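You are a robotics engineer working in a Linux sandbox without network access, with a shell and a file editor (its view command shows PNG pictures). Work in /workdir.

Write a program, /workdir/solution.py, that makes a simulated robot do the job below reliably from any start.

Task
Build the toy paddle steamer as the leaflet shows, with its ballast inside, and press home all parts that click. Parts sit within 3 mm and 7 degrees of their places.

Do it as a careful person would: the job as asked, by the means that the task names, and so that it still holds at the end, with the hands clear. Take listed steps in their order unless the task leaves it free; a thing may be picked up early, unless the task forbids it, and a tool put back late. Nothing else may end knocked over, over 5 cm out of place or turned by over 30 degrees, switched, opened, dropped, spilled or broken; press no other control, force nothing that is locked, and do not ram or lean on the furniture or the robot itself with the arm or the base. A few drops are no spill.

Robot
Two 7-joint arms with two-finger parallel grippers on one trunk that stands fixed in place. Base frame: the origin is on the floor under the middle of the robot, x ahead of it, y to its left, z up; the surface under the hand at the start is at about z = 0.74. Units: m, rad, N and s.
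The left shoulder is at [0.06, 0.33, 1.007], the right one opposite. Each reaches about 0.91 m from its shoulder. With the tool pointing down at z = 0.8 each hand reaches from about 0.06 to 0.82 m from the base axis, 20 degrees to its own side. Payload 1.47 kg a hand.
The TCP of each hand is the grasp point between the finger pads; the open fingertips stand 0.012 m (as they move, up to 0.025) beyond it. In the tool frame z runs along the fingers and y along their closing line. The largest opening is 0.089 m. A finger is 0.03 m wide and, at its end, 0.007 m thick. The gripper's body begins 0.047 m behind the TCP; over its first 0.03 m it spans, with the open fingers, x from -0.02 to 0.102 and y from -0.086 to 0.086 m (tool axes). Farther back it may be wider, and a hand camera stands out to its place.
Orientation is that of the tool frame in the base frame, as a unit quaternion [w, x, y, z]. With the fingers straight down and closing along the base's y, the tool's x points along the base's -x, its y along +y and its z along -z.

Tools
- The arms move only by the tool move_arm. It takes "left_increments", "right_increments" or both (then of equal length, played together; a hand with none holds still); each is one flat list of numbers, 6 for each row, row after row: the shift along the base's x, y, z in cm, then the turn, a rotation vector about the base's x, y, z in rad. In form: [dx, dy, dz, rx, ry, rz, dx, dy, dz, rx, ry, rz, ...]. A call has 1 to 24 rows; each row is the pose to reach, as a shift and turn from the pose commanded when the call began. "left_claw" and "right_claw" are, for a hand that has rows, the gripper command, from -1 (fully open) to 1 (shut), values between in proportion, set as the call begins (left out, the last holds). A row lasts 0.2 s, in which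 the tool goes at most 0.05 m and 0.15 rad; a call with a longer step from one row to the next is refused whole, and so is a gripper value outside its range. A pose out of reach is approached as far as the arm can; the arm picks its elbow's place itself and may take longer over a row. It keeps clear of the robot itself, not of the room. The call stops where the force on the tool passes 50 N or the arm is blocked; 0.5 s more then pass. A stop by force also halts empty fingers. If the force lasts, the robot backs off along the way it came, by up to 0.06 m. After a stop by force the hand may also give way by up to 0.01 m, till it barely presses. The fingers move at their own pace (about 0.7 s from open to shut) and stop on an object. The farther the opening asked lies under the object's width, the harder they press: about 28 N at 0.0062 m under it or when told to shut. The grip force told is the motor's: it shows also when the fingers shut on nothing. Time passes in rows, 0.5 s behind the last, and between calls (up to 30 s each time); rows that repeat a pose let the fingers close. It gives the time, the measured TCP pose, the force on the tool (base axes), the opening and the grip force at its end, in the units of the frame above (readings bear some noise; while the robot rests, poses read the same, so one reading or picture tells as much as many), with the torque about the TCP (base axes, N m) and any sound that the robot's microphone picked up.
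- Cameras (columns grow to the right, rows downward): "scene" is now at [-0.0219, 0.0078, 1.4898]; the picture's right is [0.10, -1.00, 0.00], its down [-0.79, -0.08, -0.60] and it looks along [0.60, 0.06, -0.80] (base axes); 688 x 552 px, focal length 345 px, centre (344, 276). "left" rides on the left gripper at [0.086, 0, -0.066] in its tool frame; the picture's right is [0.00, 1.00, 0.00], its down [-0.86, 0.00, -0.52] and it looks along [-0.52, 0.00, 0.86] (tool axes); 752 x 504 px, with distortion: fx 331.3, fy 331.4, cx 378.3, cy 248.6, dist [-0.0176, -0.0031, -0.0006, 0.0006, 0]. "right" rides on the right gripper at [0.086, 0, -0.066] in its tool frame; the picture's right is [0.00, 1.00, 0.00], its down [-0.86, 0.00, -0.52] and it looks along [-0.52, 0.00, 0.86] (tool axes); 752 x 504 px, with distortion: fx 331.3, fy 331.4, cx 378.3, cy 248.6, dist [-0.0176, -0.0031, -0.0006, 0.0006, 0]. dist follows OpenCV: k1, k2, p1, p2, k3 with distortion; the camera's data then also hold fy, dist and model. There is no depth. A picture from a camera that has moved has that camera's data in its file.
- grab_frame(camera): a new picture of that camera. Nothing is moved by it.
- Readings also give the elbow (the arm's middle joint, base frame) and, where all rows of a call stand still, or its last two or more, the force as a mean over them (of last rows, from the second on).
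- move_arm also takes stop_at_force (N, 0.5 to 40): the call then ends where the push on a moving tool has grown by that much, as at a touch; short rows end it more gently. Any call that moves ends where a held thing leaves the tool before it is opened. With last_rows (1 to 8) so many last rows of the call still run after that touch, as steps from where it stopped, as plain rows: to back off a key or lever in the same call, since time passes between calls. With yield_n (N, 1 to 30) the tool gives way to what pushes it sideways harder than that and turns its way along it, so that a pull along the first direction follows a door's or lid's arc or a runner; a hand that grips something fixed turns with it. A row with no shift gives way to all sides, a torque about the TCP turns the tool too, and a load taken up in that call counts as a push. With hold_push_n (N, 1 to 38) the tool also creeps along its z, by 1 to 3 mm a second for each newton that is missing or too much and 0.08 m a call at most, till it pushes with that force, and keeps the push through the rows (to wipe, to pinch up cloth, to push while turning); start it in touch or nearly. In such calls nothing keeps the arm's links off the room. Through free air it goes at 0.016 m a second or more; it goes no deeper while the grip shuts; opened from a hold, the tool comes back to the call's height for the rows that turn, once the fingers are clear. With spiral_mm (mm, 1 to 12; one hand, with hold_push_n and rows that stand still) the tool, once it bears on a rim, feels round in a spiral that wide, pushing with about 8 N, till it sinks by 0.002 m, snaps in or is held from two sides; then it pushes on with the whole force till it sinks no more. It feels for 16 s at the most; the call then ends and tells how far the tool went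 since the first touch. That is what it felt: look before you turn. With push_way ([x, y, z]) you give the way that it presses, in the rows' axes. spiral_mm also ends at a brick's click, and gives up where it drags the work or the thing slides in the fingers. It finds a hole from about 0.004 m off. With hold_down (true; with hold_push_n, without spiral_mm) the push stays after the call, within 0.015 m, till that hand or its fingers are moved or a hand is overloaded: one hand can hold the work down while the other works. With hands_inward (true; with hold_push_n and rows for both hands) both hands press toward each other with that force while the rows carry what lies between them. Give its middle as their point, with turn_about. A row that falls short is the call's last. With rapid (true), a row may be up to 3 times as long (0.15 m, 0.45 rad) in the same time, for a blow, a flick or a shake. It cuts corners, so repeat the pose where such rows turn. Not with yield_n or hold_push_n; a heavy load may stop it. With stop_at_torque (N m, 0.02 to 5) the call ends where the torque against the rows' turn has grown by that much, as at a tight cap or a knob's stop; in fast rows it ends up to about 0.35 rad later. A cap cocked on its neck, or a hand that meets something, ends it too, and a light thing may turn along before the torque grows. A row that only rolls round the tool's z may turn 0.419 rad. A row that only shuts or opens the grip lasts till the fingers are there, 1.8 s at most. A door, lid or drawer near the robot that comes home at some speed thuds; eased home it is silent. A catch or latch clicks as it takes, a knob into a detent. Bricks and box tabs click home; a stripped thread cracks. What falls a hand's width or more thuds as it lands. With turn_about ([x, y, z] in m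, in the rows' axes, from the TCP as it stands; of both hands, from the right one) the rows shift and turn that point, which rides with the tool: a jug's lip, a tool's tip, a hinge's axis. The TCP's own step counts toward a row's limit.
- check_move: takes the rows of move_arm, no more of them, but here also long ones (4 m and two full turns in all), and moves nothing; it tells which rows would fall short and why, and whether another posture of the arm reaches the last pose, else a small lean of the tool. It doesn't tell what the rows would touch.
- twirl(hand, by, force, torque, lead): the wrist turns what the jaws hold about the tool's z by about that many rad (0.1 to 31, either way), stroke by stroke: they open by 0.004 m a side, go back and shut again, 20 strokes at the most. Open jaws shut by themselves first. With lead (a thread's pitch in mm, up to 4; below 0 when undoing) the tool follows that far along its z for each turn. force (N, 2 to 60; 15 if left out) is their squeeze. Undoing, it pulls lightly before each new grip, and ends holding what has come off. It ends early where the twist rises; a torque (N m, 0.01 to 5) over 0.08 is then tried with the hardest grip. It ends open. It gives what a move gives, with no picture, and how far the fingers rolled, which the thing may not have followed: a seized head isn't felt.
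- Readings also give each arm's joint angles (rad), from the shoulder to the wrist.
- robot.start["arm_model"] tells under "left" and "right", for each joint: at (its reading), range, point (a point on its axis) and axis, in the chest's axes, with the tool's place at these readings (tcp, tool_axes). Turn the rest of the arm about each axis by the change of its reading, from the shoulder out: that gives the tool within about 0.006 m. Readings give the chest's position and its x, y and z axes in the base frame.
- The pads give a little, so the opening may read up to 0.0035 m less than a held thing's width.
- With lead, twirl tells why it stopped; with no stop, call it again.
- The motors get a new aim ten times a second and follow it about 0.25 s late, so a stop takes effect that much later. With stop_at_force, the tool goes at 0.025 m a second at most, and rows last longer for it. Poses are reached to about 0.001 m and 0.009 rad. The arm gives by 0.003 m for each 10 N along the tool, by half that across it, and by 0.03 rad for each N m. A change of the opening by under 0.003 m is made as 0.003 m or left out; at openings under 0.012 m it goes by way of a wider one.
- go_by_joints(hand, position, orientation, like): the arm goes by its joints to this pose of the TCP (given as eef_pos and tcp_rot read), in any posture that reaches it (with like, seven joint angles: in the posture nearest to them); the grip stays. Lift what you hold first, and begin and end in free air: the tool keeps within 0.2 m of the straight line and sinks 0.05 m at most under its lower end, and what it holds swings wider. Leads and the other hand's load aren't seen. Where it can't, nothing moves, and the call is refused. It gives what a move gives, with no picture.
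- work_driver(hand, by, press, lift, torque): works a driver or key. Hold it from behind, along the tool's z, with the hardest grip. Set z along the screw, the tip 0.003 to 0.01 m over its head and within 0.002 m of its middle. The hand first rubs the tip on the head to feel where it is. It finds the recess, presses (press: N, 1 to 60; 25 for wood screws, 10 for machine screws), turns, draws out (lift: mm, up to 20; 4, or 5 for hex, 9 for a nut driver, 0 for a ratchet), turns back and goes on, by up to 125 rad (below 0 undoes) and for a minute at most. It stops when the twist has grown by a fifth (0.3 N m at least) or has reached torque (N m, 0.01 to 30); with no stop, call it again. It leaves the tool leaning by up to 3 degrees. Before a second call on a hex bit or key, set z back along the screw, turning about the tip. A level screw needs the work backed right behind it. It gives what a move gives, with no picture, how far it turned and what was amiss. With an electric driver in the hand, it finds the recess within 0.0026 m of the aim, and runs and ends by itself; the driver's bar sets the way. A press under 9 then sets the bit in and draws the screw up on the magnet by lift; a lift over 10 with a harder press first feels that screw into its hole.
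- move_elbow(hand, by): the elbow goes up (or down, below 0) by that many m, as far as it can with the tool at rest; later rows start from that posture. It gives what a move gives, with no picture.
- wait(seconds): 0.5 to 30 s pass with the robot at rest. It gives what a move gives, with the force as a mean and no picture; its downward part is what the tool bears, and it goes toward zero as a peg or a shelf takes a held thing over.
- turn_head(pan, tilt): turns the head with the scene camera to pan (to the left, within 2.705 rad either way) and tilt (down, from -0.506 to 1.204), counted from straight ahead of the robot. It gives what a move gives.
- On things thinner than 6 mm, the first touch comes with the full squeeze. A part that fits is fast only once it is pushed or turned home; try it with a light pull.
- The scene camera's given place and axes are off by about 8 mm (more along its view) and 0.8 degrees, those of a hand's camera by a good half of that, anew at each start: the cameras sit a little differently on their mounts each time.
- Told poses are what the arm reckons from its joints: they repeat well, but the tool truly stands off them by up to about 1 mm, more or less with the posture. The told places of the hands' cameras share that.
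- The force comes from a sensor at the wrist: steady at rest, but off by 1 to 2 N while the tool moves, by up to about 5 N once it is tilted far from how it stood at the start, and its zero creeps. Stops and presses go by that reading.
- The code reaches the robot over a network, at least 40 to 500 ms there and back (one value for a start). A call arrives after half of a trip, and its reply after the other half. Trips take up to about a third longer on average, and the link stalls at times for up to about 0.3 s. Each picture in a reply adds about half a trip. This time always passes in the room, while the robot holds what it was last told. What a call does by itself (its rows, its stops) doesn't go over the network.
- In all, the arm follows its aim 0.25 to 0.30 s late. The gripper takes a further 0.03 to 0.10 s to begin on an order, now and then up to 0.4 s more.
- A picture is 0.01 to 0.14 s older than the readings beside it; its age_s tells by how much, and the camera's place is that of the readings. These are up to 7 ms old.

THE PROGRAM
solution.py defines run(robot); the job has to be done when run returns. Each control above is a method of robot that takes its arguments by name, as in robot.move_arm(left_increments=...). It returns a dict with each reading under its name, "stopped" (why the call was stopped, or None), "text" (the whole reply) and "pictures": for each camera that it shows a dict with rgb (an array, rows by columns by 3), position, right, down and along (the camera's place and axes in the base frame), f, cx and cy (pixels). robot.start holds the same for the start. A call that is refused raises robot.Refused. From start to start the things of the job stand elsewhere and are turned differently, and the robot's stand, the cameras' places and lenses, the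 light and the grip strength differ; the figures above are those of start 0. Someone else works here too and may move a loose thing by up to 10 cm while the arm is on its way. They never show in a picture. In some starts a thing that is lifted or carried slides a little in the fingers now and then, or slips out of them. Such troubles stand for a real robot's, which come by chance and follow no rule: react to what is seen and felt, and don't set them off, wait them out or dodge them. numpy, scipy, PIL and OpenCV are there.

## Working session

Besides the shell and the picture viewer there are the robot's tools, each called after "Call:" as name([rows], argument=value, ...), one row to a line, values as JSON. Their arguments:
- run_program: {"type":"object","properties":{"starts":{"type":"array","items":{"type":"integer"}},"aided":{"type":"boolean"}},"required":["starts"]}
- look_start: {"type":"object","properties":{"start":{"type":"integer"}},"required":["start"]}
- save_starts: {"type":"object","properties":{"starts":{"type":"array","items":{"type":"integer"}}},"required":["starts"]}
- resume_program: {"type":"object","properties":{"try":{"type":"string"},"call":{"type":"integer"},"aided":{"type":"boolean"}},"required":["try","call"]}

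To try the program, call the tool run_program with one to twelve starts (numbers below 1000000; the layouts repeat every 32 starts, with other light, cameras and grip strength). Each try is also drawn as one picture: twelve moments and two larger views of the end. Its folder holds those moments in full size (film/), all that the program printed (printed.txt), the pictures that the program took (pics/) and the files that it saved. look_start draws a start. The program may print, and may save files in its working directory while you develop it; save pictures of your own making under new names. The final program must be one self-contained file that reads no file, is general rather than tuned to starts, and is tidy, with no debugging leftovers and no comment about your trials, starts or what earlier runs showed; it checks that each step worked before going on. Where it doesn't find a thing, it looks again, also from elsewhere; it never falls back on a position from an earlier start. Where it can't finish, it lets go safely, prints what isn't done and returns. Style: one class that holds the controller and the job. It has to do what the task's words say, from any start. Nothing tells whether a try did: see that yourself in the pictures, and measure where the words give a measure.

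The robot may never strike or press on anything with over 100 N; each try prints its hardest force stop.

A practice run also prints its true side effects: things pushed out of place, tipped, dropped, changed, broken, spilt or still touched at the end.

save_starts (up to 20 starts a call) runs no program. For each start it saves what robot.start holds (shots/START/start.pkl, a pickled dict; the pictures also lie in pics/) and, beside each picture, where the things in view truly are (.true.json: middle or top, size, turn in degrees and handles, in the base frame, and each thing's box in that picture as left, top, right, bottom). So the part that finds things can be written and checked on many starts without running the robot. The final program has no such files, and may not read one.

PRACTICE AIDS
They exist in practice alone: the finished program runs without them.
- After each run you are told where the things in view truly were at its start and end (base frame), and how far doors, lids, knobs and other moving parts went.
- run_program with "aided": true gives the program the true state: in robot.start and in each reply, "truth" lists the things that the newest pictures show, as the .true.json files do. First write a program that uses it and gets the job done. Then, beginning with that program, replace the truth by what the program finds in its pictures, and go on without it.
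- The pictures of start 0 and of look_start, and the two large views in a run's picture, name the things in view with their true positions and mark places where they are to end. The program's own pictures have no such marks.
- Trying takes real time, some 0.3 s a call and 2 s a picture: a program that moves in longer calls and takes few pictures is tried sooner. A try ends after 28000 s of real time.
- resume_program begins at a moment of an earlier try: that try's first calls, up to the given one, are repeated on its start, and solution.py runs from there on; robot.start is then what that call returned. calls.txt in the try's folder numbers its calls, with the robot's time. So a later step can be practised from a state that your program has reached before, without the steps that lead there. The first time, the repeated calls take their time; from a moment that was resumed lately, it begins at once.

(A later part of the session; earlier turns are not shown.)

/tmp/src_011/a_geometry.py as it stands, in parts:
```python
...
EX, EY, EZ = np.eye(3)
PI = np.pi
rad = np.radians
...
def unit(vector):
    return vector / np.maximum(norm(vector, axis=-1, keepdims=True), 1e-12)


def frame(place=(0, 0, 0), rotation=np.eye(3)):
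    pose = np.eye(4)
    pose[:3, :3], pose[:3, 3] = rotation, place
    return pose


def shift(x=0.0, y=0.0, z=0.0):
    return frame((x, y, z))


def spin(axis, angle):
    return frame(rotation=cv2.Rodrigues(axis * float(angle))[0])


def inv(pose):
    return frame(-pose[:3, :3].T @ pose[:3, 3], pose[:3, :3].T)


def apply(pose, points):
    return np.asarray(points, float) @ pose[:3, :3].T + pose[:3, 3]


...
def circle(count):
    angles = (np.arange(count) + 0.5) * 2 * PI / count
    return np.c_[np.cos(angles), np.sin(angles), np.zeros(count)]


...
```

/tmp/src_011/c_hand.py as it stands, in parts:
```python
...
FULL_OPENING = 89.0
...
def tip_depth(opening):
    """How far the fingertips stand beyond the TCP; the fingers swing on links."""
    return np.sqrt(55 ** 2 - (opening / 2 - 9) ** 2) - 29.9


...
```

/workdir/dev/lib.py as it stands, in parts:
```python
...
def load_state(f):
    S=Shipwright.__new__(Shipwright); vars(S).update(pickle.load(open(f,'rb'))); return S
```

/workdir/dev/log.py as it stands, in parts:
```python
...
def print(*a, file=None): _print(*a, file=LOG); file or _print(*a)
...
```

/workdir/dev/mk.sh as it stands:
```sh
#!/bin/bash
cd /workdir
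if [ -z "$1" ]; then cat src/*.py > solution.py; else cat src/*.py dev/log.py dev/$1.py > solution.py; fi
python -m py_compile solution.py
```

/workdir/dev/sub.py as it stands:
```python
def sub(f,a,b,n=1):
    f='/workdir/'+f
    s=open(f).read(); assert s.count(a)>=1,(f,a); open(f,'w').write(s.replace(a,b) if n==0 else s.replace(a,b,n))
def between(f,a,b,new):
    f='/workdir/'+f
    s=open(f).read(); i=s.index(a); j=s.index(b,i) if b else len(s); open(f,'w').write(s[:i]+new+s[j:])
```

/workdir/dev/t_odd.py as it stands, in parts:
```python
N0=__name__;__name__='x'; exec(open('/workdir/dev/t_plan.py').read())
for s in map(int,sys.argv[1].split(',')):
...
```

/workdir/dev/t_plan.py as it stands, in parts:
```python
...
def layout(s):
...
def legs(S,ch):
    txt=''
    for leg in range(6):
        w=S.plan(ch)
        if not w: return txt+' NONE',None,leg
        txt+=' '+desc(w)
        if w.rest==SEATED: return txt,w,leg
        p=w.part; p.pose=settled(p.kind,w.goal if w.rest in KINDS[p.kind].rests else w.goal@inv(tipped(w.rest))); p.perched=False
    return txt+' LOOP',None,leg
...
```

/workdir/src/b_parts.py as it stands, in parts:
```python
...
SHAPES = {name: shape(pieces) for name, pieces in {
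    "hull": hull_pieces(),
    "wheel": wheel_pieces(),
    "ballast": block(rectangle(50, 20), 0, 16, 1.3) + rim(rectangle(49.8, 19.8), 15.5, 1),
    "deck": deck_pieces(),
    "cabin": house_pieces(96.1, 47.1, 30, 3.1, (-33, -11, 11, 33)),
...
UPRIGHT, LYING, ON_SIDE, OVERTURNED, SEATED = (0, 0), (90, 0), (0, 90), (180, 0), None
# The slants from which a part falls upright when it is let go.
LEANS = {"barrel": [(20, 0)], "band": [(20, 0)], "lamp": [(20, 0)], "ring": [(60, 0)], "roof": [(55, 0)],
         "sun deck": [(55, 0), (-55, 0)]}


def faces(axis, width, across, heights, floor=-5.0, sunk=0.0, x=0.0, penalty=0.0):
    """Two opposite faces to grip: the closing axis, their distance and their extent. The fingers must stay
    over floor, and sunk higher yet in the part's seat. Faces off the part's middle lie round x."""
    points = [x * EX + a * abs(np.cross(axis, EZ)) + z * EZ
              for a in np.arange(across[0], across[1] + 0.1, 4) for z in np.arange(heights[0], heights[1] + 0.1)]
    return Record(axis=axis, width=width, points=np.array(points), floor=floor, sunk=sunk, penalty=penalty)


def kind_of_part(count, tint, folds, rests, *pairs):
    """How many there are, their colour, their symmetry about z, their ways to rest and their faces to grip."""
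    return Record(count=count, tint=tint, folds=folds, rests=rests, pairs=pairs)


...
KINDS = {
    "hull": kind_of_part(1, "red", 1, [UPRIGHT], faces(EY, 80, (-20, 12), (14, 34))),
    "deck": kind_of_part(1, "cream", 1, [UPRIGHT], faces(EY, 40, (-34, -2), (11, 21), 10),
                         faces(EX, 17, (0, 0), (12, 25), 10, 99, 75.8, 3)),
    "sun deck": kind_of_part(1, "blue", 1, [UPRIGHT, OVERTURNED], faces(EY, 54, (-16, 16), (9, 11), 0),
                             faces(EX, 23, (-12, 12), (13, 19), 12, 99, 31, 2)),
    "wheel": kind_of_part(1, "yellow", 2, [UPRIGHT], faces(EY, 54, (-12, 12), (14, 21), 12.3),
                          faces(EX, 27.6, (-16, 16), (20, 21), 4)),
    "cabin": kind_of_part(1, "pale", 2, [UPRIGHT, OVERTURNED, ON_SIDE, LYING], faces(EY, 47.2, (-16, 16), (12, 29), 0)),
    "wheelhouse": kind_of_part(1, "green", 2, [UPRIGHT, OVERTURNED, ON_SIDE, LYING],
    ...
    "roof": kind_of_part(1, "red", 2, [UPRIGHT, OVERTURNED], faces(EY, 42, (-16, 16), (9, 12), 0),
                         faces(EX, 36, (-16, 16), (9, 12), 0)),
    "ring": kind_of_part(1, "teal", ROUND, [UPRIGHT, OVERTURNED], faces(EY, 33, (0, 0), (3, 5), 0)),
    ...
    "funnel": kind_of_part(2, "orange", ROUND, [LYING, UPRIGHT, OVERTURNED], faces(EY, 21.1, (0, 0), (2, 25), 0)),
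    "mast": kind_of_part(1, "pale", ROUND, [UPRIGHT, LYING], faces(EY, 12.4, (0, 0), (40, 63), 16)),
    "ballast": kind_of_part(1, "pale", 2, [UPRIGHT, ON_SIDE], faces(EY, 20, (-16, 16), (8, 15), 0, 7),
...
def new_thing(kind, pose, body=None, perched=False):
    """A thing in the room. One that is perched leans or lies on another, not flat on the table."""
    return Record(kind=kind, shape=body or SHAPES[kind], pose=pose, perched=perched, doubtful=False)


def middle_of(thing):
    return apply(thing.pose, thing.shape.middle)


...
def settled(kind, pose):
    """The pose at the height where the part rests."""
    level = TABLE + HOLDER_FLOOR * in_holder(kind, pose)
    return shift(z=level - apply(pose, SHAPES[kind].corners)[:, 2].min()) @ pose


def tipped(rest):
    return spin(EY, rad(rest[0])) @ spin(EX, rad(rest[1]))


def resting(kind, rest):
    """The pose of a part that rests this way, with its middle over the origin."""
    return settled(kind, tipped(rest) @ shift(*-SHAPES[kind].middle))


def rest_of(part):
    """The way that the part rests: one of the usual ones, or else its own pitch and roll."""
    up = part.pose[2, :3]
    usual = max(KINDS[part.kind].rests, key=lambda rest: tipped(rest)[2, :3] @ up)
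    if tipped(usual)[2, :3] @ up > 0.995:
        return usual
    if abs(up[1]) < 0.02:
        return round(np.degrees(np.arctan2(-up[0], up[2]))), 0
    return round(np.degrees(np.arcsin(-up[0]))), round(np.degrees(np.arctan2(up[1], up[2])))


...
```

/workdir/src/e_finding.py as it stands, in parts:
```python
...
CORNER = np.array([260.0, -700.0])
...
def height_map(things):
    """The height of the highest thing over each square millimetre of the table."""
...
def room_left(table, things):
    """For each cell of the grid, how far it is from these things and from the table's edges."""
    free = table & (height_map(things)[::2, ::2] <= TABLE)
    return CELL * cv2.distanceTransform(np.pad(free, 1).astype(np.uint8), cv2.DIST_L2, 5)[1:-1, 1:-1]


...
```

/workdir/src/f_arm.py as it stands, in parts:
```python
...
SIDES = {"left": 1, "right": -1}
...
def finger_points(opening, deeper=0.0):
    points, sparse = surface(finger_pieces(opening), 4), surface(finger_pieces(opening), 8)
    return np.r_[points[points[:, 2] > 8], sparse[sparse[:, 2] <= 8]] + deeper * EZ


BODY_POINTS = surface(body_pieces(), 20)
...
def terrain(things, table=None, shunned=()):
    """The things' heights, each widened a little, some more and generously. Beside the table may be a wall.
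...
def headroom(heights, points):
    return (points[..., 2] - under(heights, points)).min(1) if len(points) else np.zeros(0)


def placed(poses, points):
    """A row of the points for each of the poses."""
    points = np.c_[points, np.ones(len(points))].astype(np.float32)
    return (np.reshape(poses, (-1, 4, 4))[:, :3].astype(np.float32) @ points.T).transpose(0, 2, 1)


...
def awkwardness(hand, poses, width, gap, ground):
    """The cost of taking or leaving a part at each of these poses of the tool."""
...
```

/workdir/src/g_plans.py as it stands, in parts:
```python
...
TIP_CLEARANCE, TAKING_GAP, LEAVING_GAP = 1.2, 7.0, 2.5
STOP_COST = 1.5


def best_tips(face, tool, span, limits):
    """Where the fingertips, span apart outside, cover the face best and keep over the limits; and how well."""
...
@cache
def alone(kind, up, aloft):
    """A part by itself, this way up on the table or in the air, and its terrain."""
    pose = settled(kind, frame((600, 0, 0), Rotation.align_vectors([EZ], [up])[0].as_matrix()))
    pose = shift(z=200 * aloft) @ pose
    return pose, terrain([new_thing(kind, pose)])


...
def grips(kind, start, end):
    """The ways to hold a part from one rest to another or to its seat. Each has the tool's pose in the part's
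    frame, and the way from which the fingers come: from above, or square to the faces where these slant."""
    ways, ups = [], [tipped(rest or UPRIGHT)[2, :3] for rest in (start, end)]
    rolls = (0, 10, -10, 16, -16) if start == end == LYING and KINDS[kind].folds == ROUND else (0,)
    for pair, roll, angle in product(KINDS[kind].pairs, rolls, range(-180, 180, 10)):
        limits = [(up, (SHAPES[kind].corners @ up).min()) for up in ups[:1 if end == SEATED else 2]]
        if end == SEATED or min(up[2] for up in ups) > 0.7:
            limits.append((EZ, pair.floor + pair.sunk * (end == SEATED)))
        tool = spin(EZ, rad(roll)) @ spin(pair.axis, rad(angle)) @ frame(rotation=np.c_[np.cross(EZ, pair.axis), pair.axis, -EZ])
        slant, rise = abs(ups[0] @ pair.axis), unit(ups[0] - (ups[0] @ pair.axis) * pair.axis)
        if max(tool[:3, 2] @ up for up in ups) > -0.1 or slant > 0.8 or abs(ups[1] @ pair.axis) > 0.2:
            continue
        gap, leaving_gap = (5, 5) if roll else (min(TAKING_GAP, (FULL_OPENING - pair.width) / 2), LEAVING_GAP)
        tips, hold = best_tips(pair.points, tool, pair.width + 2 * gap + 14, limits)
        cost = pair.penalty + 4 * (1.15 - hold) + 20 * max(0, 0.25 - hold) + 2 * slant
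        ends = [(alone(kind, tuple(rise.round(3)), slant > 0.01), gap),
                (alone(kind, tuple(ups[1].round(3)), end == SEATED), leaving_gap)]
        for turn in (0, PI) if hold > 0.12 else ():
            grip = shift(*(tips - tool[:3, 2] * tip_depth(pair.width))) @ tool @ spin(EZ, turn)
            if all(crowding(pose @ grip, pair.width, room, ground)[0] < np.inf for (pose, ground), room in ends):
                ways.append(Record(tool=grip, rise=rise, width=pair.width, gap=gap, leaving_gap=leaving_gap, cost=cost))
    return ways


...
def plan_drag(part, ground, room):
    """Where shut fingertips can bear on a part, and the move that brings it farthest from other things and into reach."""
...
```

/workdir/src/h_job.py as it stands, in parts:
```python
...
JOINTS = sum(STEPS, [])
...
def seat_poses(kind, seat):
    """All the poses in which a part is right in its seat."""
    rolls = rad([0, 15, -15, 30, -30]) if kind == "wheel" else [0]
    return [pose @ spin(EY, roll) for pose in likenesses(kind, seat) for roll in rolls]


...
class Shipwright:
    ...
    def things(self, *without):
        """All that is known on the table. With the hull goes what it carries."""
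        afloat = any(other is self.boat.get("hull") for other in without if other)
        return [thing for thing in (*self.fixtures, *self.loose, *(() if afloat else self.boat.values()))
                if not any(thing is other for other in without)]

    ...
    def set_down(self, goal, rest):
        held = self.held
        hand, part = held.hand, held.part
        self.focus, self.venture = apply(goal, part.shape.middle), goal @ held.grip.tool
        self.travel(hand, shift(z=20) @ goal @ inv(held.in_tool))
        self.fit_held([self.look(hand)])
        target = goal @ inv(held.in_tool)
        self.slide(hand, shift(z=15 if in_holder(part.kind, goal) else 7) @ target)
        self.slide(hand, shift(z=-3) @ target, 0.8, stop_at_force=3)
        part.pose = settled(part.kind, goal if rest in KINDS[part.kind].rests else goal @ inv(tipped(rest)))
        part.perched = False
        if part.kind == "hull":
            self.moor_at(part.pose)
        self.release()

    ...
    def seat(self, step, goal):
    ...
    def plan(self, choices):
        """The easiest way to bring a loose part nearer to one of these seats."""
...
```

```bash
cd /workdir && cat > /tmp/g1.py <<'EOF'
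exec(open('/workdir/dev/lib.py').read())
def dbg(kind,start,end):
    ups = [tipped(rest or UPRIGHT)[2, :3] for rest in (start, end)]
    for pair, angle in product(KINDS[kind].pairs, range(-180, 180, 5)):
        limits = [(up, (SHAPES[kind].corners @ up).min()) for up in ups[:1 if end == SEATED else 2]]
        if end == SEATED or min(up[2] for up in ups) > 0.7:
            limits.append((EZ, pair.floor + pair.sunk * (end == SEATED)))
        tool = spin(pair.axis, rad(angle)) @ frame(rotation=np.c_[np.cross(EZ, pair.axis), pair.axis, -EZ])
        slant, rise = abs(ups[0] @ pair.axis), unit(ups[0] - (ups[0] @ pair.axis) * pair.axis)
        if max(tool[:3, 2] @ up for up in ups) > -0.1 or slant > 0.8 or abs(ups[1] @ pair.axis) > 0.2: continue
        gap, lg = min(TAKING_GAP, (FULL_OPENING - pair.width) / 2), LEAVING_GAP
        tips, hold = best_tips(pair.points, tool, pair.width + 2 * gap + 14, limits)
        ends = [(alone(kind, tuple(rise.round(3)), slant > 0.01), gap), (alone(kind, tuple(ups[1].round(3)), end == SEATED), lg)]
        out=[]
        for turn in (0, PI):
            grip = shift(*(tips - tool[:3, 2] * tip_depth(pair.width))) @ tool @ spin(EZ, turn)
            for (pose, ground), room in ends:
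                P=(pose@grip)[None]; op=round(pair.width+2*room)
                f=headroom(ground.fine,placed(P,finger_points(op, round(tip_depth(pair.width) - tip_depth(op), 1))))[0]; b=headroom(ground.coarse,placed(P,BODY_POINTS))[0]
                out.append(f'{f:.1f}/{b:.0f}')
        print(kind,start,end,pair.width,'tilts',[round(np.degrees(np.arccos(-tool[:3,2]@u))) for u in ups],'hold %.2f'%hold,tips.round(1),out)
for k,l in (('roof',55),('ring',60),('sun deck',55),('sun deck',-55)): dbg(k,OVERTURNED,(l,0))
EOF
python /tmp/g1.py
```

```text
roof (180, 0) (55, 0) 42 tilts [45, 80] hold 0.00 [-18.4   0.   20.4] ['-16.4/26', '22.1/-52', '-16.4/-14', '22.1/-3']
roof (180, 0) (55, 0) 42 tilts [50, 75] hold 0.00 [-17.5   0.   22. ] ['-18.9/15', '22.6/-41', '-18.9/-27', '22.6/7']
roof (180, 0) (55, 0) 42 tilts [55, 70] hold 0.00 [-16.4   0.   23.4] ['-21.2/3', '23.0/-29', '-21.2/-39', '23.0/18']
roof (180, 0) (55, 0) 42 tilts [60, 65] hold 0.00 [-15.2   0.   24.8] ['-23.3/-9', '23.3/-16', '-23.3/-51', '23.3/28']
roof (180, 0) (55, 0) 42 tilts [65, 60] hold 0.00 [-13.9   0.   26.1] ['-25.2/-21', '23.6/-4', '-25.2/-65', '23.6/38']
roof (180, 0) (55, 0) 42 tilts [70, 55] hold 0.00 [-12.5   0.   27.2] ['-26.8/-32', '23.8/6', '-26.8/-78', '23.8/48']
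roof (180, 0) (55, 0) 42 tilts [75, 50] hold 0.00 [-11.    0.   28.3] ['-28.2/-43', '24.0/16', '-28.2/-91', '24.0/57']
roof (180, 0) (55, 0) 42 tilts [80, 45] hold 0.00 [-9.4  0.  29.2] ['-29.4/-54', '24.1/26', '-29.4/-104', '24.1/66']
ring (180, 0) (60, 0) 33 tilts [40, 80] hold 0.00 [-19.2   0.   12.3] ['-14.2/33', '20.6/-53', '-14.2/-1', '20.6/-4']
ring (180, 0) (60, 0) 33 tilts [45, 75] hold 0.00 [-18.4   0.   13.9] ['-16.8/26', '21.0/-42', '-16.8/-14', '21.0/6']
ring (180, 0) (60, 0) 33 tilts [50, 70] hold 0.00 [-17.5   0.   15.5] ['-19.3/15', '21.4/-30', '-19.3/-27', '21.4/16']
ring (180, 0) (60, 0) 33 tilts [55, 65] hold 0.00 [-16.4   0.   16.9] ['-21.6/3', '21.7/-18', '-21.6/-39', '21.7/26']
ring (180, 0) (60, 0) 33 tilts [60, 60] hold 0.00 [-15.2   0.   18.3] ['-23.7/-9', '22.0/-5', '-23.7/-51', '22.0/37']
ring (180, 0) (60, 0) 33 tilts [65, 55] hold 0.00 [-13.9   0.   19.6] ['-25.6/-21', '22.2/5', '-25.6/-65', '22.2/47']
ring (180, 0) (60, 0) 33 tilts [70, 50] hold 0.00 [-12.5   0.   20.7] ['-27.3/-32', '22.4/15', '-27.3/-79', '22.4/56']
ring (180, 0) (60, 0) 33 tilts [75, 45] hold 0.00 [-11.    0.   21.8] ['-28.7/-44', '22.5/25', '-28.7/-92', '22.5/65']
ring (180, 0) (60, 0) 33 tilts [80, 40] hold 0.00 [-9.4  0.  22.7] ['-29.9/-55', '22.6/35', '-29.9/-104', '22.6/70']
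sun deck (180, 0) (55, 0) 54 tilts [45, 80] hold 0.54 [ 9.   0.  11.9] ['1.3/24', '22.0/-53', '1.3/2', '22.0/-3']
sun deck (180, 0) (55, 0) 54 tilts [50, 75] hold 0.55 [13.8  0.  11.1] ['1.2/20', '17.9/-46', '1.2/-8', '17.9/2']
sun deck (180, 0) (55, 0) 54 tilts [55, 70] hold 0.58 [10.8  0.  10.2] ['1.2/15', '20.2/-32', '1.2/-17', '20.2/14']
sun deck (180, 0) (55, 0) 54 tilts [60, 65] hold 0.64 [15.3  0.   9.6] ['1.2/10', '16.7/-24', '1.2/-27', '16.7/20']
sun deck (180, 0) (55, 0) 54 tilts [65, 60] hold 0.74 [14.3  0.   8.9] ['1.2/4', '17.8/-11', '1.2/-39', '17.8/2']
sun deck (180, 0) (55, 0) 54 tilts [70, 55] hold 0.86 [16.   0.   8.4] ['1.2/-5', '16.8/-3', '1.2/-51', '16.8/4']
sun deck (180, 0) (55, 0) 54 tilts [75, 50] hold 0.95 [17.3  0.   7.4] ['1.8/-14', '16.0/-1', '1.8/-62', '16.0/-8']
sun deck (180, 0) (55, 0) 54 tilts [80, 45] hold 0.98 [16.8  0.   6.9] ['2.1/-23', '17.0/-2', '2.1/-72', '17.0/-4']
sun deck (180, 0) (-55, 0) 54 tilts [80, 45] hold 0.98 [-16.8   0.    6.9] ['2.1/-72', '17.0/-4', '2.1/-23', '17.0/-2']
sun deck (180, 0) (-55, 0) 54 tilts [75, 50] hold 0.95 [-17.3   0.    7.4] ['1.8/-62', '16.0/-8', '1.8/-14', '16.0/-1']
sun deck (180, 0) (-55, 0) 54 tilts [70, 55] hold 0.86 [-16.    0.    8.4] ['1.2/-51', '16.8/4', '1.2/-5', '16.8/-3']
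sun deck (180, 0) (-55, 0) 54 tilts [65, 60] hold 0.74 [-14.3   0.    8.9] ['1.2/-39', '17.8/2', '1.2/4', '17.8/-11']
sun deck (180, 0) (-55, 0) 54 tilts [60, 65] hold 0.64 [-15.3   0.    9.6] ['1.2/-27', '16.7/20', '1.2/10', '16.7/-24']
sun deck (180, 0) (-55, 0) 54 tilts [55, 70] hold 0.58 [-10.8   0.   10.2] ['1.2/-17', '20.2/14', '1.2/15', '20.2/-32']
sun deck (180, 0) (-55, 0) 54 tilts [50, 75] hold 0.55 [-13.8   0.   11.1] ['1.2/-8', '17.9/2', '1.2/20', '17.9/-46']
sun deck (180, 0) (-55, 0) 54 tilts [45, 80] hold 0.54 [-9.   0.  11.9] ['1.3/2', '22.0/-3', '1.3/24', '22.0/-53']
```

```bash
cd /workdir && cat > /tmp/e1.py <<'EOF'
exec(open('/workdir/dev/sub.py').read())
sub('src/b_parts.py','''LEANS = {"barrel": [(20, 0)], "band": [(20, 0)], "lamp": [(20, 0)], "ring": [(60, 0)], "roof": [(55, 0)],
         "sun deck": [(55, 0), (-55, 0)]}
''','''LEANS = {"barrel": [(20, 0)], "band": [(20, 0)], "lamp": [(20, 0)], "ring": [(70, 0)], "roof": [(70, 0)],
         "sun deck": [(70, 0), (-70, 0)]}
''')
between('src/b_parts.py','def faces(','def kind_of_part','''def faces(axis, width, across, heights, floor=-5.0, sunk=0.0, origin=np.eye(4), penalty=0.0):
    """Two opposite faces to grip: the closing axis, their distance and their extent, all from origin.
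    The fingers must stay over floor, and sunk higher yet in the part's seat."""
    points = [a * abs(np.cross(axis, EZ)) + z * EZ
              for a in np.arange(across[0], across[1] + 0.1, 4) for z in np.arange(heights[0], heights[1] + 0.1)]
    square = frame(rotation=origin[:3, :3] @ np.c_[np.cross(EZ, axis), axis, -EZ])
    return Record(axis=square[:3, 1], square=square, width=width, points=apply(origin, points), floor=floor, sunk=sunk,
                  penalty=penalty)


''')
sub('src/b_parts.py','10, 99, 75.8, 3)','10, 99, shift(75.8), 3)')
sub('src/b_parts.py','12, 99, 31, 2)','12, 99, shift(31), 2)')
sub('src/b_parts.py','''faces(EY, 47.2, (-16, 16), (12, 29), 0)),''','''faces(EY, 47.2, (-16, 16), (12, 29), 0),
                          faces(EY, 30, (-12, 12), (21, 23), origin=shift(z=15) @ spin(EX, -PI / 2), penalty=1)),''')
sub('src/b_parts.py','''faces(EX, 36, (-16, 16), (9, 12), 0)),''','''faces(EX, 36, (-16, 16), (9, 12), 0), faces(EY, 42, (0, 0), (9, 12), 0, penalty=2)),''')
sub('src/b_parts.py','''faces(EY, 12.4, (0, 0), (40, 63), 16)),''','''faces(EY, 12.4, (0, 0), (40, 63), 16),
                         faces(EY, 12.4, (0, 0), (52, 56), 16, penalty=2)),''')
sub('src/g_plans.py','''spin(pair.axis, rad(angle)) @ frame(rotation=np.c_[np.cross(EZ, pair.axis), pair.axis, -EZ])''','''spin(pair.axis, rad(angle)) @ pair.square''')
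sub('src/b_parts.py','''def rest_of(part):''','''def released(kind, pose, rest):
    """Where a part comes to rest that is let go in this pose. One that leans falls upright about its lowest corner."""
    corner = SHAPES[kind].corners[apply(pose, SHAPES[kind].corners)[:, 2].argmin()]
    return settled(kind, pose if rest in KINDS[kind].rests else pose @ shift(*corner) @ inv(tipped(rest)) @ shift(*-corner))


def rest_of(part):''')
sub('src/h_job.py','''        part.pose = settled(part.kind, goal if rest in KINDS[part.kind].rests else goal @ inv(tipped(rest)))
        part.perched = False
''','''        part.pose, part.perched = released(part.kind, goal, rest), False
''')
sub('dev/t_plan.py','settled(p.kind,w.goal if w.rest in KINDS[p.kind].rests else w.goal@inv(tipped(w.rest)))','released(p.kind,w.goal,w.rest)')
EOF
python /tmp/e1.py; (python dev/t_odd.py 1,4 cabin "sun deck" > /tmp/o1 2>&1 &  python dev/t_odd.py 1,4 roof ring mast > /tmp/o2 2>&1; wait); cat /tmp/o1 /tmp/o2
```

```text
1 cabin (180, 0)  r8.3 t40/50>(90, 0) r2.3 t50/40>None 5 s
1 cabin (0, 90)  l5.6 t50/40>(90, 0) r2.3 t50/40>None 1 s
1 cabin (90, 0)  r2.4 t50/40>None 0 s
1 sun deck (180, 0)  l8.9 t40/70>(-70, 0) r2.1 t0/0>None 3 s
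4 cabin (180, 0)  l8.6 t30/60>(90, 0) r2.5 t50/40>None 4 s
4 cabin (0, 90)  l8.3 t20/20>(0, 90) r5.5 t40/50>(90, 0) r2.4 t50/40>None 5 s
4 cabin (90, 0)  l3.6 t40/50>None 0 s
4 sun deck (180, 0)  r7.6 t60/50>(-70, 0) l1.5 t0/0>None 1 s
1 roof (180, 0)  NONE 10 s
1 ring (180, 0)  NONE 4 s
1 mast (90, 0)  NONE 6 s
4 roof (180, 0)  NONE 8 s
4 ring (180, 0)  NONE 3 s
4 mast (90, 0)  NONE 4 s
```

```bash
cd /workdir && sed -i 's/tool = spin(pair.axis, rad(angle)) @ frame(rotation=np.c_\[np.cross(EZ, pair.axis), pair.axis, -EZ\])/tool = spin(pair.axis, rad(angle)) @ pair.square/; s/range(-180, 180, 5)/range(-180, 180, 10)/; $d' /tmp/g1.py && cat >> /tmp/g1.py <<'EOF'
for k,l in (('roof',70),('ring',70)): dbg(k,OVERTURNED,(l,0))
dbg('mast',LYING,SEATED)
EOF
python /tmp/g1.py
```

```text
roof (180, 0) (70, 0) 42 tilts [30, 80] hold 0.00 [-20.3   0.   15.3] ['-8.1/47', '23.2/-51', '-8.1/24', '23.2/-2']
roof (180, 0) (70, 0) 42 tilts [40, 70] hold 0.00 [-19.2   0.   18.8] ['-13.8/33', '24.0/-28', '-13.8/-1', '24.0/19']
roof (180, 0) (70, 0) 42 tilts [50, 60] hold 0.00 [-17.5   0.   22. ] ['-18.9/15', '24.6/-3', '-18.9/-27', '24.6/39']
roof (180, 0) (70, 0) 42 tilts [60, 50] hold 0.00 [-15.2   0.   24.8] ['-23.3/-9', '25.0/17', '-23.3/-51', '25.0/58']
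roof (180, 0) (70, 0) 42 tilts [70, 40] hold 0.00 [-12.5   0.   27.2] ['-26.8/-32', '25.2/38', '-26.8/-78', '25.2/71']
roof (180, 0) (70, 0) 42 tilts [80, 30] hold 0.00 [ 4.7  0.  -1.9] ['1.6/-23', '1.3/33', '1.6/-73', '1.3/57']
roof (180, 0) (70, 0) 42 tilts [30, 80] hold 0.00 [-20.3   0.   15.3] ['-8.1/47', '23.2/-51', '-8.1/24', '23.2/-2']
roof (180, 0) (70, 0) 42 tilts [40, 70] hold 0.00 [-19.2   0.   18.8] ['-13.8/33', '24.0/-28', '-13.8/-1', '24.0/19']
roof (180, 0) (70, 0) 42 tilts [50, 60] hold 0.00 [-17.5   0.   22. ] ['-18.9/15', '24.6/-3', '-18.9/-27', '24.6/39']
roof (180, 0) (70, 0) 42 tilts [60, 50] hold 0.00 [-15.2   0.   24.8] ['-23.3/-9', '25.0/17', '-23.3/-51', '25.0/58']
roof (180, 0) (70, 0) 42 tilts [70, 40] hold 0.00 [-12.5   0.   27.2] ['-26.8/-32', '25.2/38', '-26.8/-78', '25.2/71']
roof (180, 0) (70, 0) 42 tilts [80, 30] hold 0.33 [ 4.7  0.  -1.9] ['1.6/-23', '1.3/33', '1.6/-73', '1.3/57']
ring (180, 0) (70, 0) 33 tilts [30, 80] hold 0.00 [-20.3   0.    8.8] ['-8.5/48', '21.3/-53', '-8.5/24', '21.3/-3']
ring (180, 0) (70, 0) 33 tilts [40, 70] hold 0.00 [-19.2   0.   12.3] ['-14.2/33', '22.1/-29', '-14.2/-1', '22.1/17']
ring (180, 0) (70, 0) 33 tilts [50, 60] hold 0.00 [-17.5   0.   15.5] ['-19.3/15', '22.7/-4', '-19.3/-27', '22.7/37']
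ring (180, 0) (70, 0) 33 tilts [60, 50] hold 0.00 [-15.2   0.   18.3] ['-23.7/-9', '23.1/16', '-23.7/-51', '23.1/57']
ring (180, 0) (70, 0) 33 tilts [70, 40] hold 0.00 [-12.5   0.   20.7] ['-27.3/-32', '23.3/36', '-27.3/-79', '23.3/71']
ring (180, 0) (70, 0) 33 tilts [80, 30] hold 0.00 [-9.4  0.  22.7] ['-29.9/-55', '23.2/56', '-29.9/-104', '23.2/66']
mast (90, 0) None 12.4 tilts [10, 80] hold 0.42 [ 2.1  0.  46.1] ['1.2/63', '234.8/161', '1.2/61', '234.8/210']
mast (90, 0) None 12.4 tilts [20, 70] hold 0.17 [-0.5  0.  46.4] ['1.2/62', '235.8/185', '1.2/53', '235.8/231']
mast (90, 0) None 12.4 tilts [30, 60] hold 0.09 [-3.   0.  42.8] ['1.2/58', '233.4/207', '1.2/34', '233.4/248']
mast (90, 0) None 12.4 tilts [40, 50] hold 0.05 [-5.2  0.  44.1] ['1.2/49', '236.3/229', '1.2/15', '236.3/97']
mast (90, 0) None 12.4 tilts [50, 40] hold 0.05 [-7.1  0.  41.3] ['1.2/35', '235.4/249', '1.2/-6', '235.4/90']
mast (90, 0) None 12.4 tilts [60, 30] hold 0.07 [-8.6  0.  42.5] ['1.2/16', '238.7/89', '1.2/-26', '238.7/89']
mast (90, 0) None 12.4 tilts [70, 20] hold 0.15 [-9.8  0.  40.5] ['1.2/-4', '239.2/43', '1.2/-50', '239.2/43']
mast (90, 0) None 12.4 tilts [80, 10] hold 0.39 [-10.5   0.   36.2] ['1.2/-23', '237.5/36', '1.2/-73', '237.5/38']
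mast (90, 0) None 12.4 tilts [10, 80] hold 0.75 [ 2.   0.  43.5] ['1.3/61', '232.2/158', '1.3/61', '232.2/208']
mast (90, 0) None 12.4 tilts [20, 70] hold 0.58 [-0.6  0.  43.6] ['1.3/62', '233.0/182', '1.3/53', '233.0/228']
mast (90, 0) None 12.4 tilts [30, 60] hold 0.49 [-3.   0.  41.9] ['1.2/58', '232.4/206', '1.2/34', '232.4/247']
mast (90, 0) None 12.4 tilts [40, 50] hold 0.44 [-5.2  0.  42.7] ['1.2/49', '234.9/228', '1.2/15', '234.9/96']
mast (90, 0) None 12.4 tilts [50, 40] hold 0.44 [-7.1  0.  43.8] ['1.2/35', '237.9/251', '1.2/-6', '237.9/92']
mast (90, 0) None 12.4 tilts [60, 30] hold 0.49 [-8.6  0.  45. ] ['1.2/16', '241.2/91', '1.2/-26', '241.2/92']
mast (90, 0) None 12.4 tilts [70, 20] hold 0.58 [-9.8  0.  45.9] ['1.2/-4', '244.6/49', '1.2/-50', '244.6/49']
mast (90, 0) None 12.4 tilts [80, 10] hold 0.71 [-10.7   0.   45.5] ['1.4/-23', '246.9/46', '1.4/-73', '246.9/47']
```

```bash
cd /workdir && cat > /tmp/g2.py <<'EOF'
N0=__name__;__name__='x'; exec(open('/workdir/dev/t_plan.py').read())
kind,rest='mast',LYING
for s in (1,4):
    S=layout(s); rng=np.random.default_rng(s)
    for st in JOINTS:
        if st.kind==kind: break
        p=[t for t in S.loose if t.kind==st.kind][0]; S.loose=[t for t in S.loose if t is not p]
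        S.boat[st.name]=new_thing(st.kind,S.boat[st.base].pose@st.seat)
    p=[t for t in S.loose if t.kind==kind][0]
    p.pose=shift(*middle_of(p)[:2])@spin(EZ,rng.uniform(0,7))@resting(kind,rest)
    others=S.things(p); ground=terrain(others,S.table)
    seats=np.array(seat_poses(kind,S.boat[st.base].pose@st.seat))
    print(s,middle_of(p),seats[0][:3,3],[t.kind for t in others])
    for g in grips(kind,LYING,SEATED):
        print(round(np.degrees(np.arccos(-g.tool[2,2]))),'%.1f'%g.cost,[('%.1f'%awkwardness(h,(p.pose@g.tool)[None],g.width,g.gap,ground).min(),'%.1f'%awkwardness(h,seats@g.tool,g.width,g.leaving_gap,ground).min()) for h in SIDES])
EOF
python /tmp/g2.py | head -40
```

```text
1 [ 661.   -324.    745.99] [515.84 -32.06 778.8 ] ['leaflet', 'holder', 'hull', 'ballast', 'wheel', 'deck', 'cabin', 'sun deck', 'funnel', 'funnel', 'band', 'band', 'wheelhouse', 'roof', 'ring', 'barrel', 'barrel']
80 2.9 [('inf', 'inf'), ('inf', 'inf')]
80 2.9 [('inf', '2.2'), ('inf', '2.4')]
70 5.4 [('inf', '0.5'), ('inf', '0.5')]
70 5.4 [('inf', '2.0'), ('inf', '2.3')]
80 3.6 [('inf', 'inf'), ('inf', 'inf')]
80 3.6 [('inf', '2.2'), ('inf', '2.4')]
70 4.3 [('inf', '0.6'), ('inf', '0.6')]
70 4.3 [('inf', '2.0'), ('inf', '2.3')]
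60 4.6 [('inf', '0.4'), ('inf', '0.4')]
60 4.6 [('inf', '1.9'), ('inf', '2.1')]
50 4.8 [('inf', '0.3'), ('inf', '0.3')]
50 4.8 [('inf', '1.5'), ('inf', '1.6')]
40 4.8 [('inf', '0.2'), ('inf', '0.2')]
30 4.6 [('inf', '0.2'), ('inf', '0.1')]
4 [ 542.   -337.    745.99] [564.  -83.8 778.8] ['leaflet', 'holder', 'hull', 'ballast', 'wheel', 'deck', 'cabin', 'sun deck', 'funnel', 'funnel', 'band', 'band', 'wheelhouse', 'roof', 'ring', 'barrel', 'barrel']
80 2.9 [('inf', 'inf'), ('inf', 'inf')]
80 2.9 [('inf', '2.2'), ('inf', '2.3')]
70 5.4 [('inf', '0.5'), ('inf', '0.5')]
70 5.4 [('inf', '1.9'), ('inf', '2.2')]
80 3.6 [('inf', 'inf'), ('inf', 'inf')]
80 3.6 [('inf', '2.2'), ('inf', '2.3')]
70 4.3 [('inf', '0.6'), ('inf', '0.6')]
70 4.3 [('inf', '1.9'), ('inf', '2.2')]
60 4.6 [('inf', '0.4'), ('inf', '0.4')]
60 4.6 [('inf', '1.6'), ('inf', '2.0')]
50 4.8 [('inf', '0.3'), ('inf', '0.3')]
50 4.8 [('inf', '1.2'), ('inf', '1.6')]
40 4.8 [('inf', '0.3'), ('inf', '0.2')]
30 4.6 [('inf', '0.2'), ('inf', '0.1')]
```

```bash
cd /workdir && cat > /tmp/e1.py <<'EOF'
exec(open('/workdir/dev/sub.py').read())
sub('src/b_parts.py','''         "sun deck": [(70, 0), (-70, 0)]}
''','''         "sun deck": [(70, 0), (-70, 0)]}
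# How far over the table the small flat parts must be let go at that slant, for the fingers to clear it.
FALLS = {"ring": 17, "roof": 16}
''')
sub('src/b_parts.py','''def resting(kind, rest):
    """The pose of a part that rests this way, with its middle over the origin."""
    return settled(kind, tipped(rest) @ shift(*-SHAPES[kind].middle))
''','''def fall(kind, rest):
    return FALLS.get(kind, 0) if rest in LEANS.get(kind, []) else 0


def resting(kind, rest):
    """The pose of a part that rests or is let go this way, with its middle over the origin."""
    return shift(z=fall(kind, rest)) @ settled(kind, tipped(rest) @ shift(*-SHAPES[kind].middle))
''')
sub('src/g_plans.py','''def alone(kind, up, aloft):
    """A part by itself, this way up on the table or in the air, and its terrain."""
    pose = settled(kind, frame((600, 0, 0), Rotation.align_vectors([EZ], [up])[0].as_matrix()))
    pose = shift(z=200 * aloft) @ pose
''','''def alone(kind, up, height):
    """A part by itself, this way up and so high over the table, and its terrain."""
    pose = shift(z=height) @ settled(kind, frame((600, 0, 0), Rotation.align_vectors([EZ], [up])[0].as_matrix()))
''')
sub('src/g_plans.py','''    rolls = (0, 10''','''    lift = ALOFT if end == SEATED else fall(kind, end)
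    rolls = (0, 10''')
sub('src/g_plans.py','''for up in ups[:1 if end == SEATED else 2]]''','''- height) for up, height in zip(ups, (0, lift))]''')
sub('src/g_plans.py','''(SHAPES[kind].corners @ up).min()) - height)''','''(SHAPES[kind].corners @ up).min() - height)''')
sub('src/g_plans.py','''slant > 0.01), gap)''','''ALOFT * (slant > 0.01)), gap)''')
sub('src/g_plans.py','''round(3)), end == SEATED), leaving_gap)''','''round(3)), lift), leaving_gap)''')
sub('src/g_plans.py','''STOP_COST = 1.5
''','''ALOFT = 200
STOP_COST = 1.5
''')
sub('dev/t_odd.py','shift(*middle_of(p)[:2])@spin','shift(*middle_of(p)[:2]+(np.array([-80,0]) if kind=="mast" else 0))@spin')
EOF
python /tmp/e1.py; (python dev/t_odd.py 1,4,5,7 mast ring > /tmp/o1 2>&1 &  python dev/t_odd.py 1,4,5,7 roof "sun deck" > /tmp/o2 2>&1; wait); cat /tmp/o1 /tmp/o2
```

```text
1 ring (180, 0)  NONE 4 s
1 mast (90, 0)  r6.0 t30/60>None 6 s
4 ring (180, 0)  NONE 4 s
4 mast (90, 0)  r5.2 t10/80>None 3 s
5 ring (180, 0)  NONE 5 s
5 mast (90, 0)  r4.9 t10/80>None 4 s
7 ring (180, 0)  NONE 4 s
7 mast (90, 0)  r6.9 t20/70>None 6 s
1 sun deck (180, 0)  l8.9 t40/70>(-70, 0) r2.1 t0/0>None 5 s
1 roof (180, 0)  NONE 9 s
4 sun deck (180, 0)  r7.6 t60/50>(-70, 0) l1.5 t0/0>None 1 s
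4 roof (180, 0)  NONE 10 s
5 sun deck (180, 0)  l9.0 t30/80>(70, 0) l2.1 t0/0>None 3 s
5 roof (180, 0)  NONE 9 s
7 sun deck (180, 0)  l9.2 t40/70>(70, 0) l2.1 t0/0>None 3 s
7 roof (180, 0)  NONE 9 s
```

```bash
cd /workdir && sed -i 's/for up in ups\[:1 if end == SEATED else 2\]\]/for up,h in zip(ups,(0,fall(kind,end)))]/; s/(SHAPES\[kind\].corners @ up).min())/(SHAPES[kind].corners @ up).min()-h)/; s/tuple(ups\[1\].round(3)), end == SEATED)/tuple(ups[1].round(3)), fall(kind,end))/; $d' /tmp/g1.py && python /tmp/g1.py | tail -12
```

```text
roof (180, 0) (70, 0) 42 tilts [30, 80] hold 0.35 [12.4  0.   5.9] ['1.3/57', '5.2/-69', '1.3/33', '5.2/-20']
roof (180, 0) (70, 0) 42 tilts [40, 70] hold 0.30 [11.2  0.   3.7] ['1.3/48', '6.2/-45', '1.3/14', '6.2/1']
roof (180, 0) (70, 0) 42 tilts [50, 60] hold 0.30 [9.9 0.  1.8] ['1.3/35', '8.0/-19', '1.3/-6', '8.0/22']
roof (180, 0) (70, 0) 42 tilts [60, 50] hold 0.35 [8.4 0.  0.4] ['1.2/15', '10.4/3', '1.2/-26', '10.4/44']
roof (180, 0) (70, 0) 42 tilts [70, 40] hold 0.39 [ 7.   0.  -0.8] ['1.2/-4', '13.3/26', '1.2/-50', '13.3/60']
roof (180, 0) (70, 0) 42 tilts [80, 30] hold 0.44 [ 6.   0.  -1.7] ['1.4/-23', '16.2/48', '1.4/-73', '16.2/56']
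ring (180, 0) (70, 0) 33 tilts [30, 80] hold 0.23 [12.1  0.  -1. ] ['1.3/57', '4.4/-70', '1.3/34', '4.4/-20']
ring (180, 0) (70, 0) 33 tilts [40, 70] hold 0.17 [10.9  0.  -3.2] ['1.3/49', '5.5/-46', '1.3/14', '5.5/0']
ring (180, 0) (70, 0) 33 tilts [50, 60] hold 0.17 [10.3  0.  -5.6] ['1.7/36', '6.4/-21', '1.7/-5', '6.4/21']
ring (180, 0) (70, 0) 33 tilts [60, 50] hold 0.18 [ 8.7  0.  -7.1] ['1.7/16', '8.9/2', '1.7/-25', '8.9/43']
ring (180, 0) (70, 0) 33 tilts [70, 40] hold 0.18 [ 6.9  0.  -8.4] ['1.8/-3', '12.1/25', '1.8/-49', '12.1/60']
ring (180, 0) (70, 0) 33 tilts [80, 30] hold 0.23 [ 4.   0.  -8.5] ['1.2/-23', '17.0/50', '1.2/-73', '17.0/73']
```

```bash
cd /workdir && sed -i 's/FALLS = {"ring": 17, "roof": 16}/FALLS = {"ring": 22, "roof": 21}/' src/b_parts.py; (python dev/t_odd.py 1,4,5,7,9,12 ring > /tmp/o1 2>&1 &  python dev/t_odd.py 1,4,5,7,9,12 roof > /tmp/o2 2>&1; wait); cat /tmp/o1 /tmp/o2
```

```text
1 ring (180, 0)  l12.9 t60/50>(70, 0) r2.5 t0/0>None 3 s
4 ring (180, 0)  r12.4 t60/50>(70, 0) r2.4 t0/0>None 3 s
5 ring (180, 0)  r14.3 t60/50>(70, 0) r3.7 t20/20>None 2 s
7 ring (180, 0)  l13.4 t60/50>(70, 0) l4.3 t20/20>None 2 s
9 ring (180, 0)  r12.5 t60/50>(70, 0) r2.4 t0/0>None 3 s
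12 ring (180, 0)  l13.9 t60/50>(70, 0) l3.8 t20/20>None 2 s
1 roof (180, 0)  l12.3 t60/50>(70, 0) r2.1 t0/0>None 10 s
4 roof (180, 0)  l11.9 t40/70>(70, 0) r1.5 t0/0>None 9 s
5 roof (180, 0)  r12.9 t40/70>(70, 0) l2.2 t0/0>None 10 s
7 roof (180, 0)  l12.0 t60/50>(70, 0) l2.2 t10/10>None 10 s
9 roof (180, 0)  l12.2 t60/50>(70, 0) r2.1 t0/0>None 10 s
12 roof (180, 0)  r12.9 t40/70>(70, 0) l2.0 t0/0>None 10 s
```

```bash
cd /workdir && cat > /tmp/g3.py <<'EOF'
exec(open('/workdir/dev/lib.py').read())
S=load_state('/workdir/runs/011_start10/state0205.pkl')
for t in S.loose: t.doubtful=False; print(t.kind,middle_of(t).round(),rest_of(t))
ch=[s for s in JOINTS if s.kind=='funnel' and s.name not in S.boat]
t0=time.time(); print(S.plan(ch) is None, time.time()-t0)
part=[t for t in S.loose if t.kind=='funnel'][0]
others=S.things(part)
t0=time.time(); w=plan_drag(part, terrain(others, S.table, S.shunned), room_left(S.table, others)); print(w, time.time()-t0)
H=height_map(S.things()); c=(middle_of(part)[:2]-CORNER).astype(int)
im=np.clip((H-740)*4+40*(H>740),0,255).astype(np.uint8)[c[0]-100:c[0]+100,c[1]-100:c[1]+100]
im=cv2.cvtColor(cv2.resize(im,None,fx=3,fy=3,interpolation=0),8)
if w:
  for sh,col in((0,(0,0,255)),(1,(0,255,0))):
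    for p in apply(shift(*sh*w.move)@w.pose,finger_points(0)):
        if p[2]<800: u=((p[:2]-CORNER-c+100)*3).astype(int); cv2.circle(im,(int(u[1]),int(u[0])),1,col,-1)
cv2.imwrite('/tmp/m.png',im)
EOF
python /tmp/g3.py
```

```text
wheelhouse [ 498. -188.  753.] (0, 0)
roof [527.  30. 748.] (0, 0)
ring [411. -90. 744.] (0, 0)
lamp [ 392. -179.  749.] (0, 0)
mast [ 484. -116.  781.] (0, 0)
band [ 519. -347.  747.] (0, 0)
band [353.  66. 747.] (0, 0)
barrel [684. -76. 749.] (90, 0)
barrel [590. -56. 749.] (90, 0)
funnel [ 425. -192.  750.] (90, 0)
True 9.39349627494812
namespace(hand='right', pose=array([[   0.93,    0.35,    0.  ,  424.58],
       [   0.35,   -0.93,   -0.  , -191.57],
       [   0.  ,    0.  ,   -1.  ,  784.74],
       [   0.  ,    0.  ,    0.  ,    1.  ]]), move=array([15.56, 23.28,  0.  ]), cost=np.float64(0.0099305193557663)) 0.10703659057617188
```

```bash
cd /workdir && grep -n "hole_evidence\|turn_over" src/*.py; awk 'length>130{print FILENAME":"FNR": "length}' src/*.py; (python dev/t_plan.py 0,1,2,3,5 > /tmp/o1 2>&1 &  python dev/t_plan.py 7,8,9,12,14,15 > /tmp/o2 2>&1; wait); cat /tmp/o1 /tmp/o2
```

```text
0 50 s hull [558.  14.] -95 funnel r3.7 t20/70>None; funnel r5.7 t0/0>(90, 0) l4.0 t20/70>None; barrel r7.1 t10/60>(20, 0) r1.7 t10/10>None; barrel r8.0 t10/60>(20, 0) r1.9 t20/20>None
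1 33 s hull [525.  43.] -97 funnel r4.3 t20/70>None; funnel r5.9 t10/10>(90, 0) l4.0 t20/70>None; barrel r4.8 t10/80>None; barrel l7.0 t10/60>(20, 0) r1.9 t20/20>None
2 30 s hull [603.  98.] -70 funnel l4.6 t20/70>None; barrel l5.2 t10/80>None; barrel l8.3 t10/60>(20, 0) r2.1 t30/30>None
3 18 s hull [574.  63.] 105 fetch 734 l1.6 t10/10>(0, 0) 608; deck l4.0 t0/0>None; funnel r5.4 t20/70>None; barrel r4.5 t10/80>None; barrel l4.8 t10/80>None
5 67 s hull [606.  17.] -75 fetch 730 l1.8 t10/10>(0, 0) 628; deck l5.3 t10/10>None; funnel r5.4 t30/60>None; ring r3.7 t20/20>None; barrel r6.0 t0/0>(90, 0) l4.3 t10/80>None; barrel r10.1 t10/10>(90, 0) l7.2 t10/60>(20, 0) r1.9 t20/20>None
7 81 s hull [497.  -3.] 45 fetch 771 l3.3 t10/10>(0, 0) 565; funnel l4.1 t10/80>None; funnel r5.8 t0/0>(90, 0) l4.0 t20/70>None; barrel r7.3 t10/10>(90, 0) r4.6 t10/80>None; barrel r10.5 t30/30>(90, 0) r5.1 t10/80>None
8 35 s hull [588. -19.] 120 fetch 741 l1.9 t10/10>(0, 0) 627; deck l4.4 t10/10>None; funnel r4.8 t30/60>None; funnel l6.1 t10/10>(90, 0) r4.1 t20/70>None; barrel l4.6 t10/80>None; barrel l7.3 t10/80>None
9 67 s hull [599. -83.] -93 funnel r4.0 t20/70>None; funnel r8.8 t16/16>(90, 0) l4.0 t20/70>None; barrel r5.9 t0/0>(90, 0) l4.4 t10/80>None; barrel r7.9 t10/10>(90, 0) r5.7 t10/80>None
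12 21 s hull [583. 106.] 15 fetch 750 l2.1 t0/0>(0, 0) 631; deck l4.0 t10/10>None; funnel r5.7 t0/0>(90, 0) l3.8 t20/70>None; ring r3.7 t20/20>None; barrel r4.5 t10/80>None; barrel r6.7 t0/0>(90, 0) l4.6 t10/80>None
14 95 s hull [620. 112.] -90 deck l5.1 t10/10>None; funnel l4.9 t10/10>(90, 0) l3.0 t10/80>None; funnel l6.8 t10/10>(90, 0) r4.5 t20/70>None; barrel r6.9 t10/60>(20, 0) l1.4 t30/30>None; barrel r9.1 t0/0>(90, 0) l7.2 t10/60>(20, 0) l1.9 t10/10>None
15 45 s hull [523. -82.] -129 funnel r4.6 t20/70>None; barrel r7.0 t10/60>(20, 0) r1.7 t10/10>None; barrel r7.5 t10/60>(20, 0) l1.9 t20/20>None
```

```bash
cd /workdir && rm -rf /tmp/src_013 && cp -r src /tmp/src_013 && dev/mk.sh none && wc -l solution.py && df -h /workdir | tail -1 && du -sh runs
```

```text
2116 solution.py
/dev/vda        252G  5.0G   77G   7% /
3.2G	runs
```

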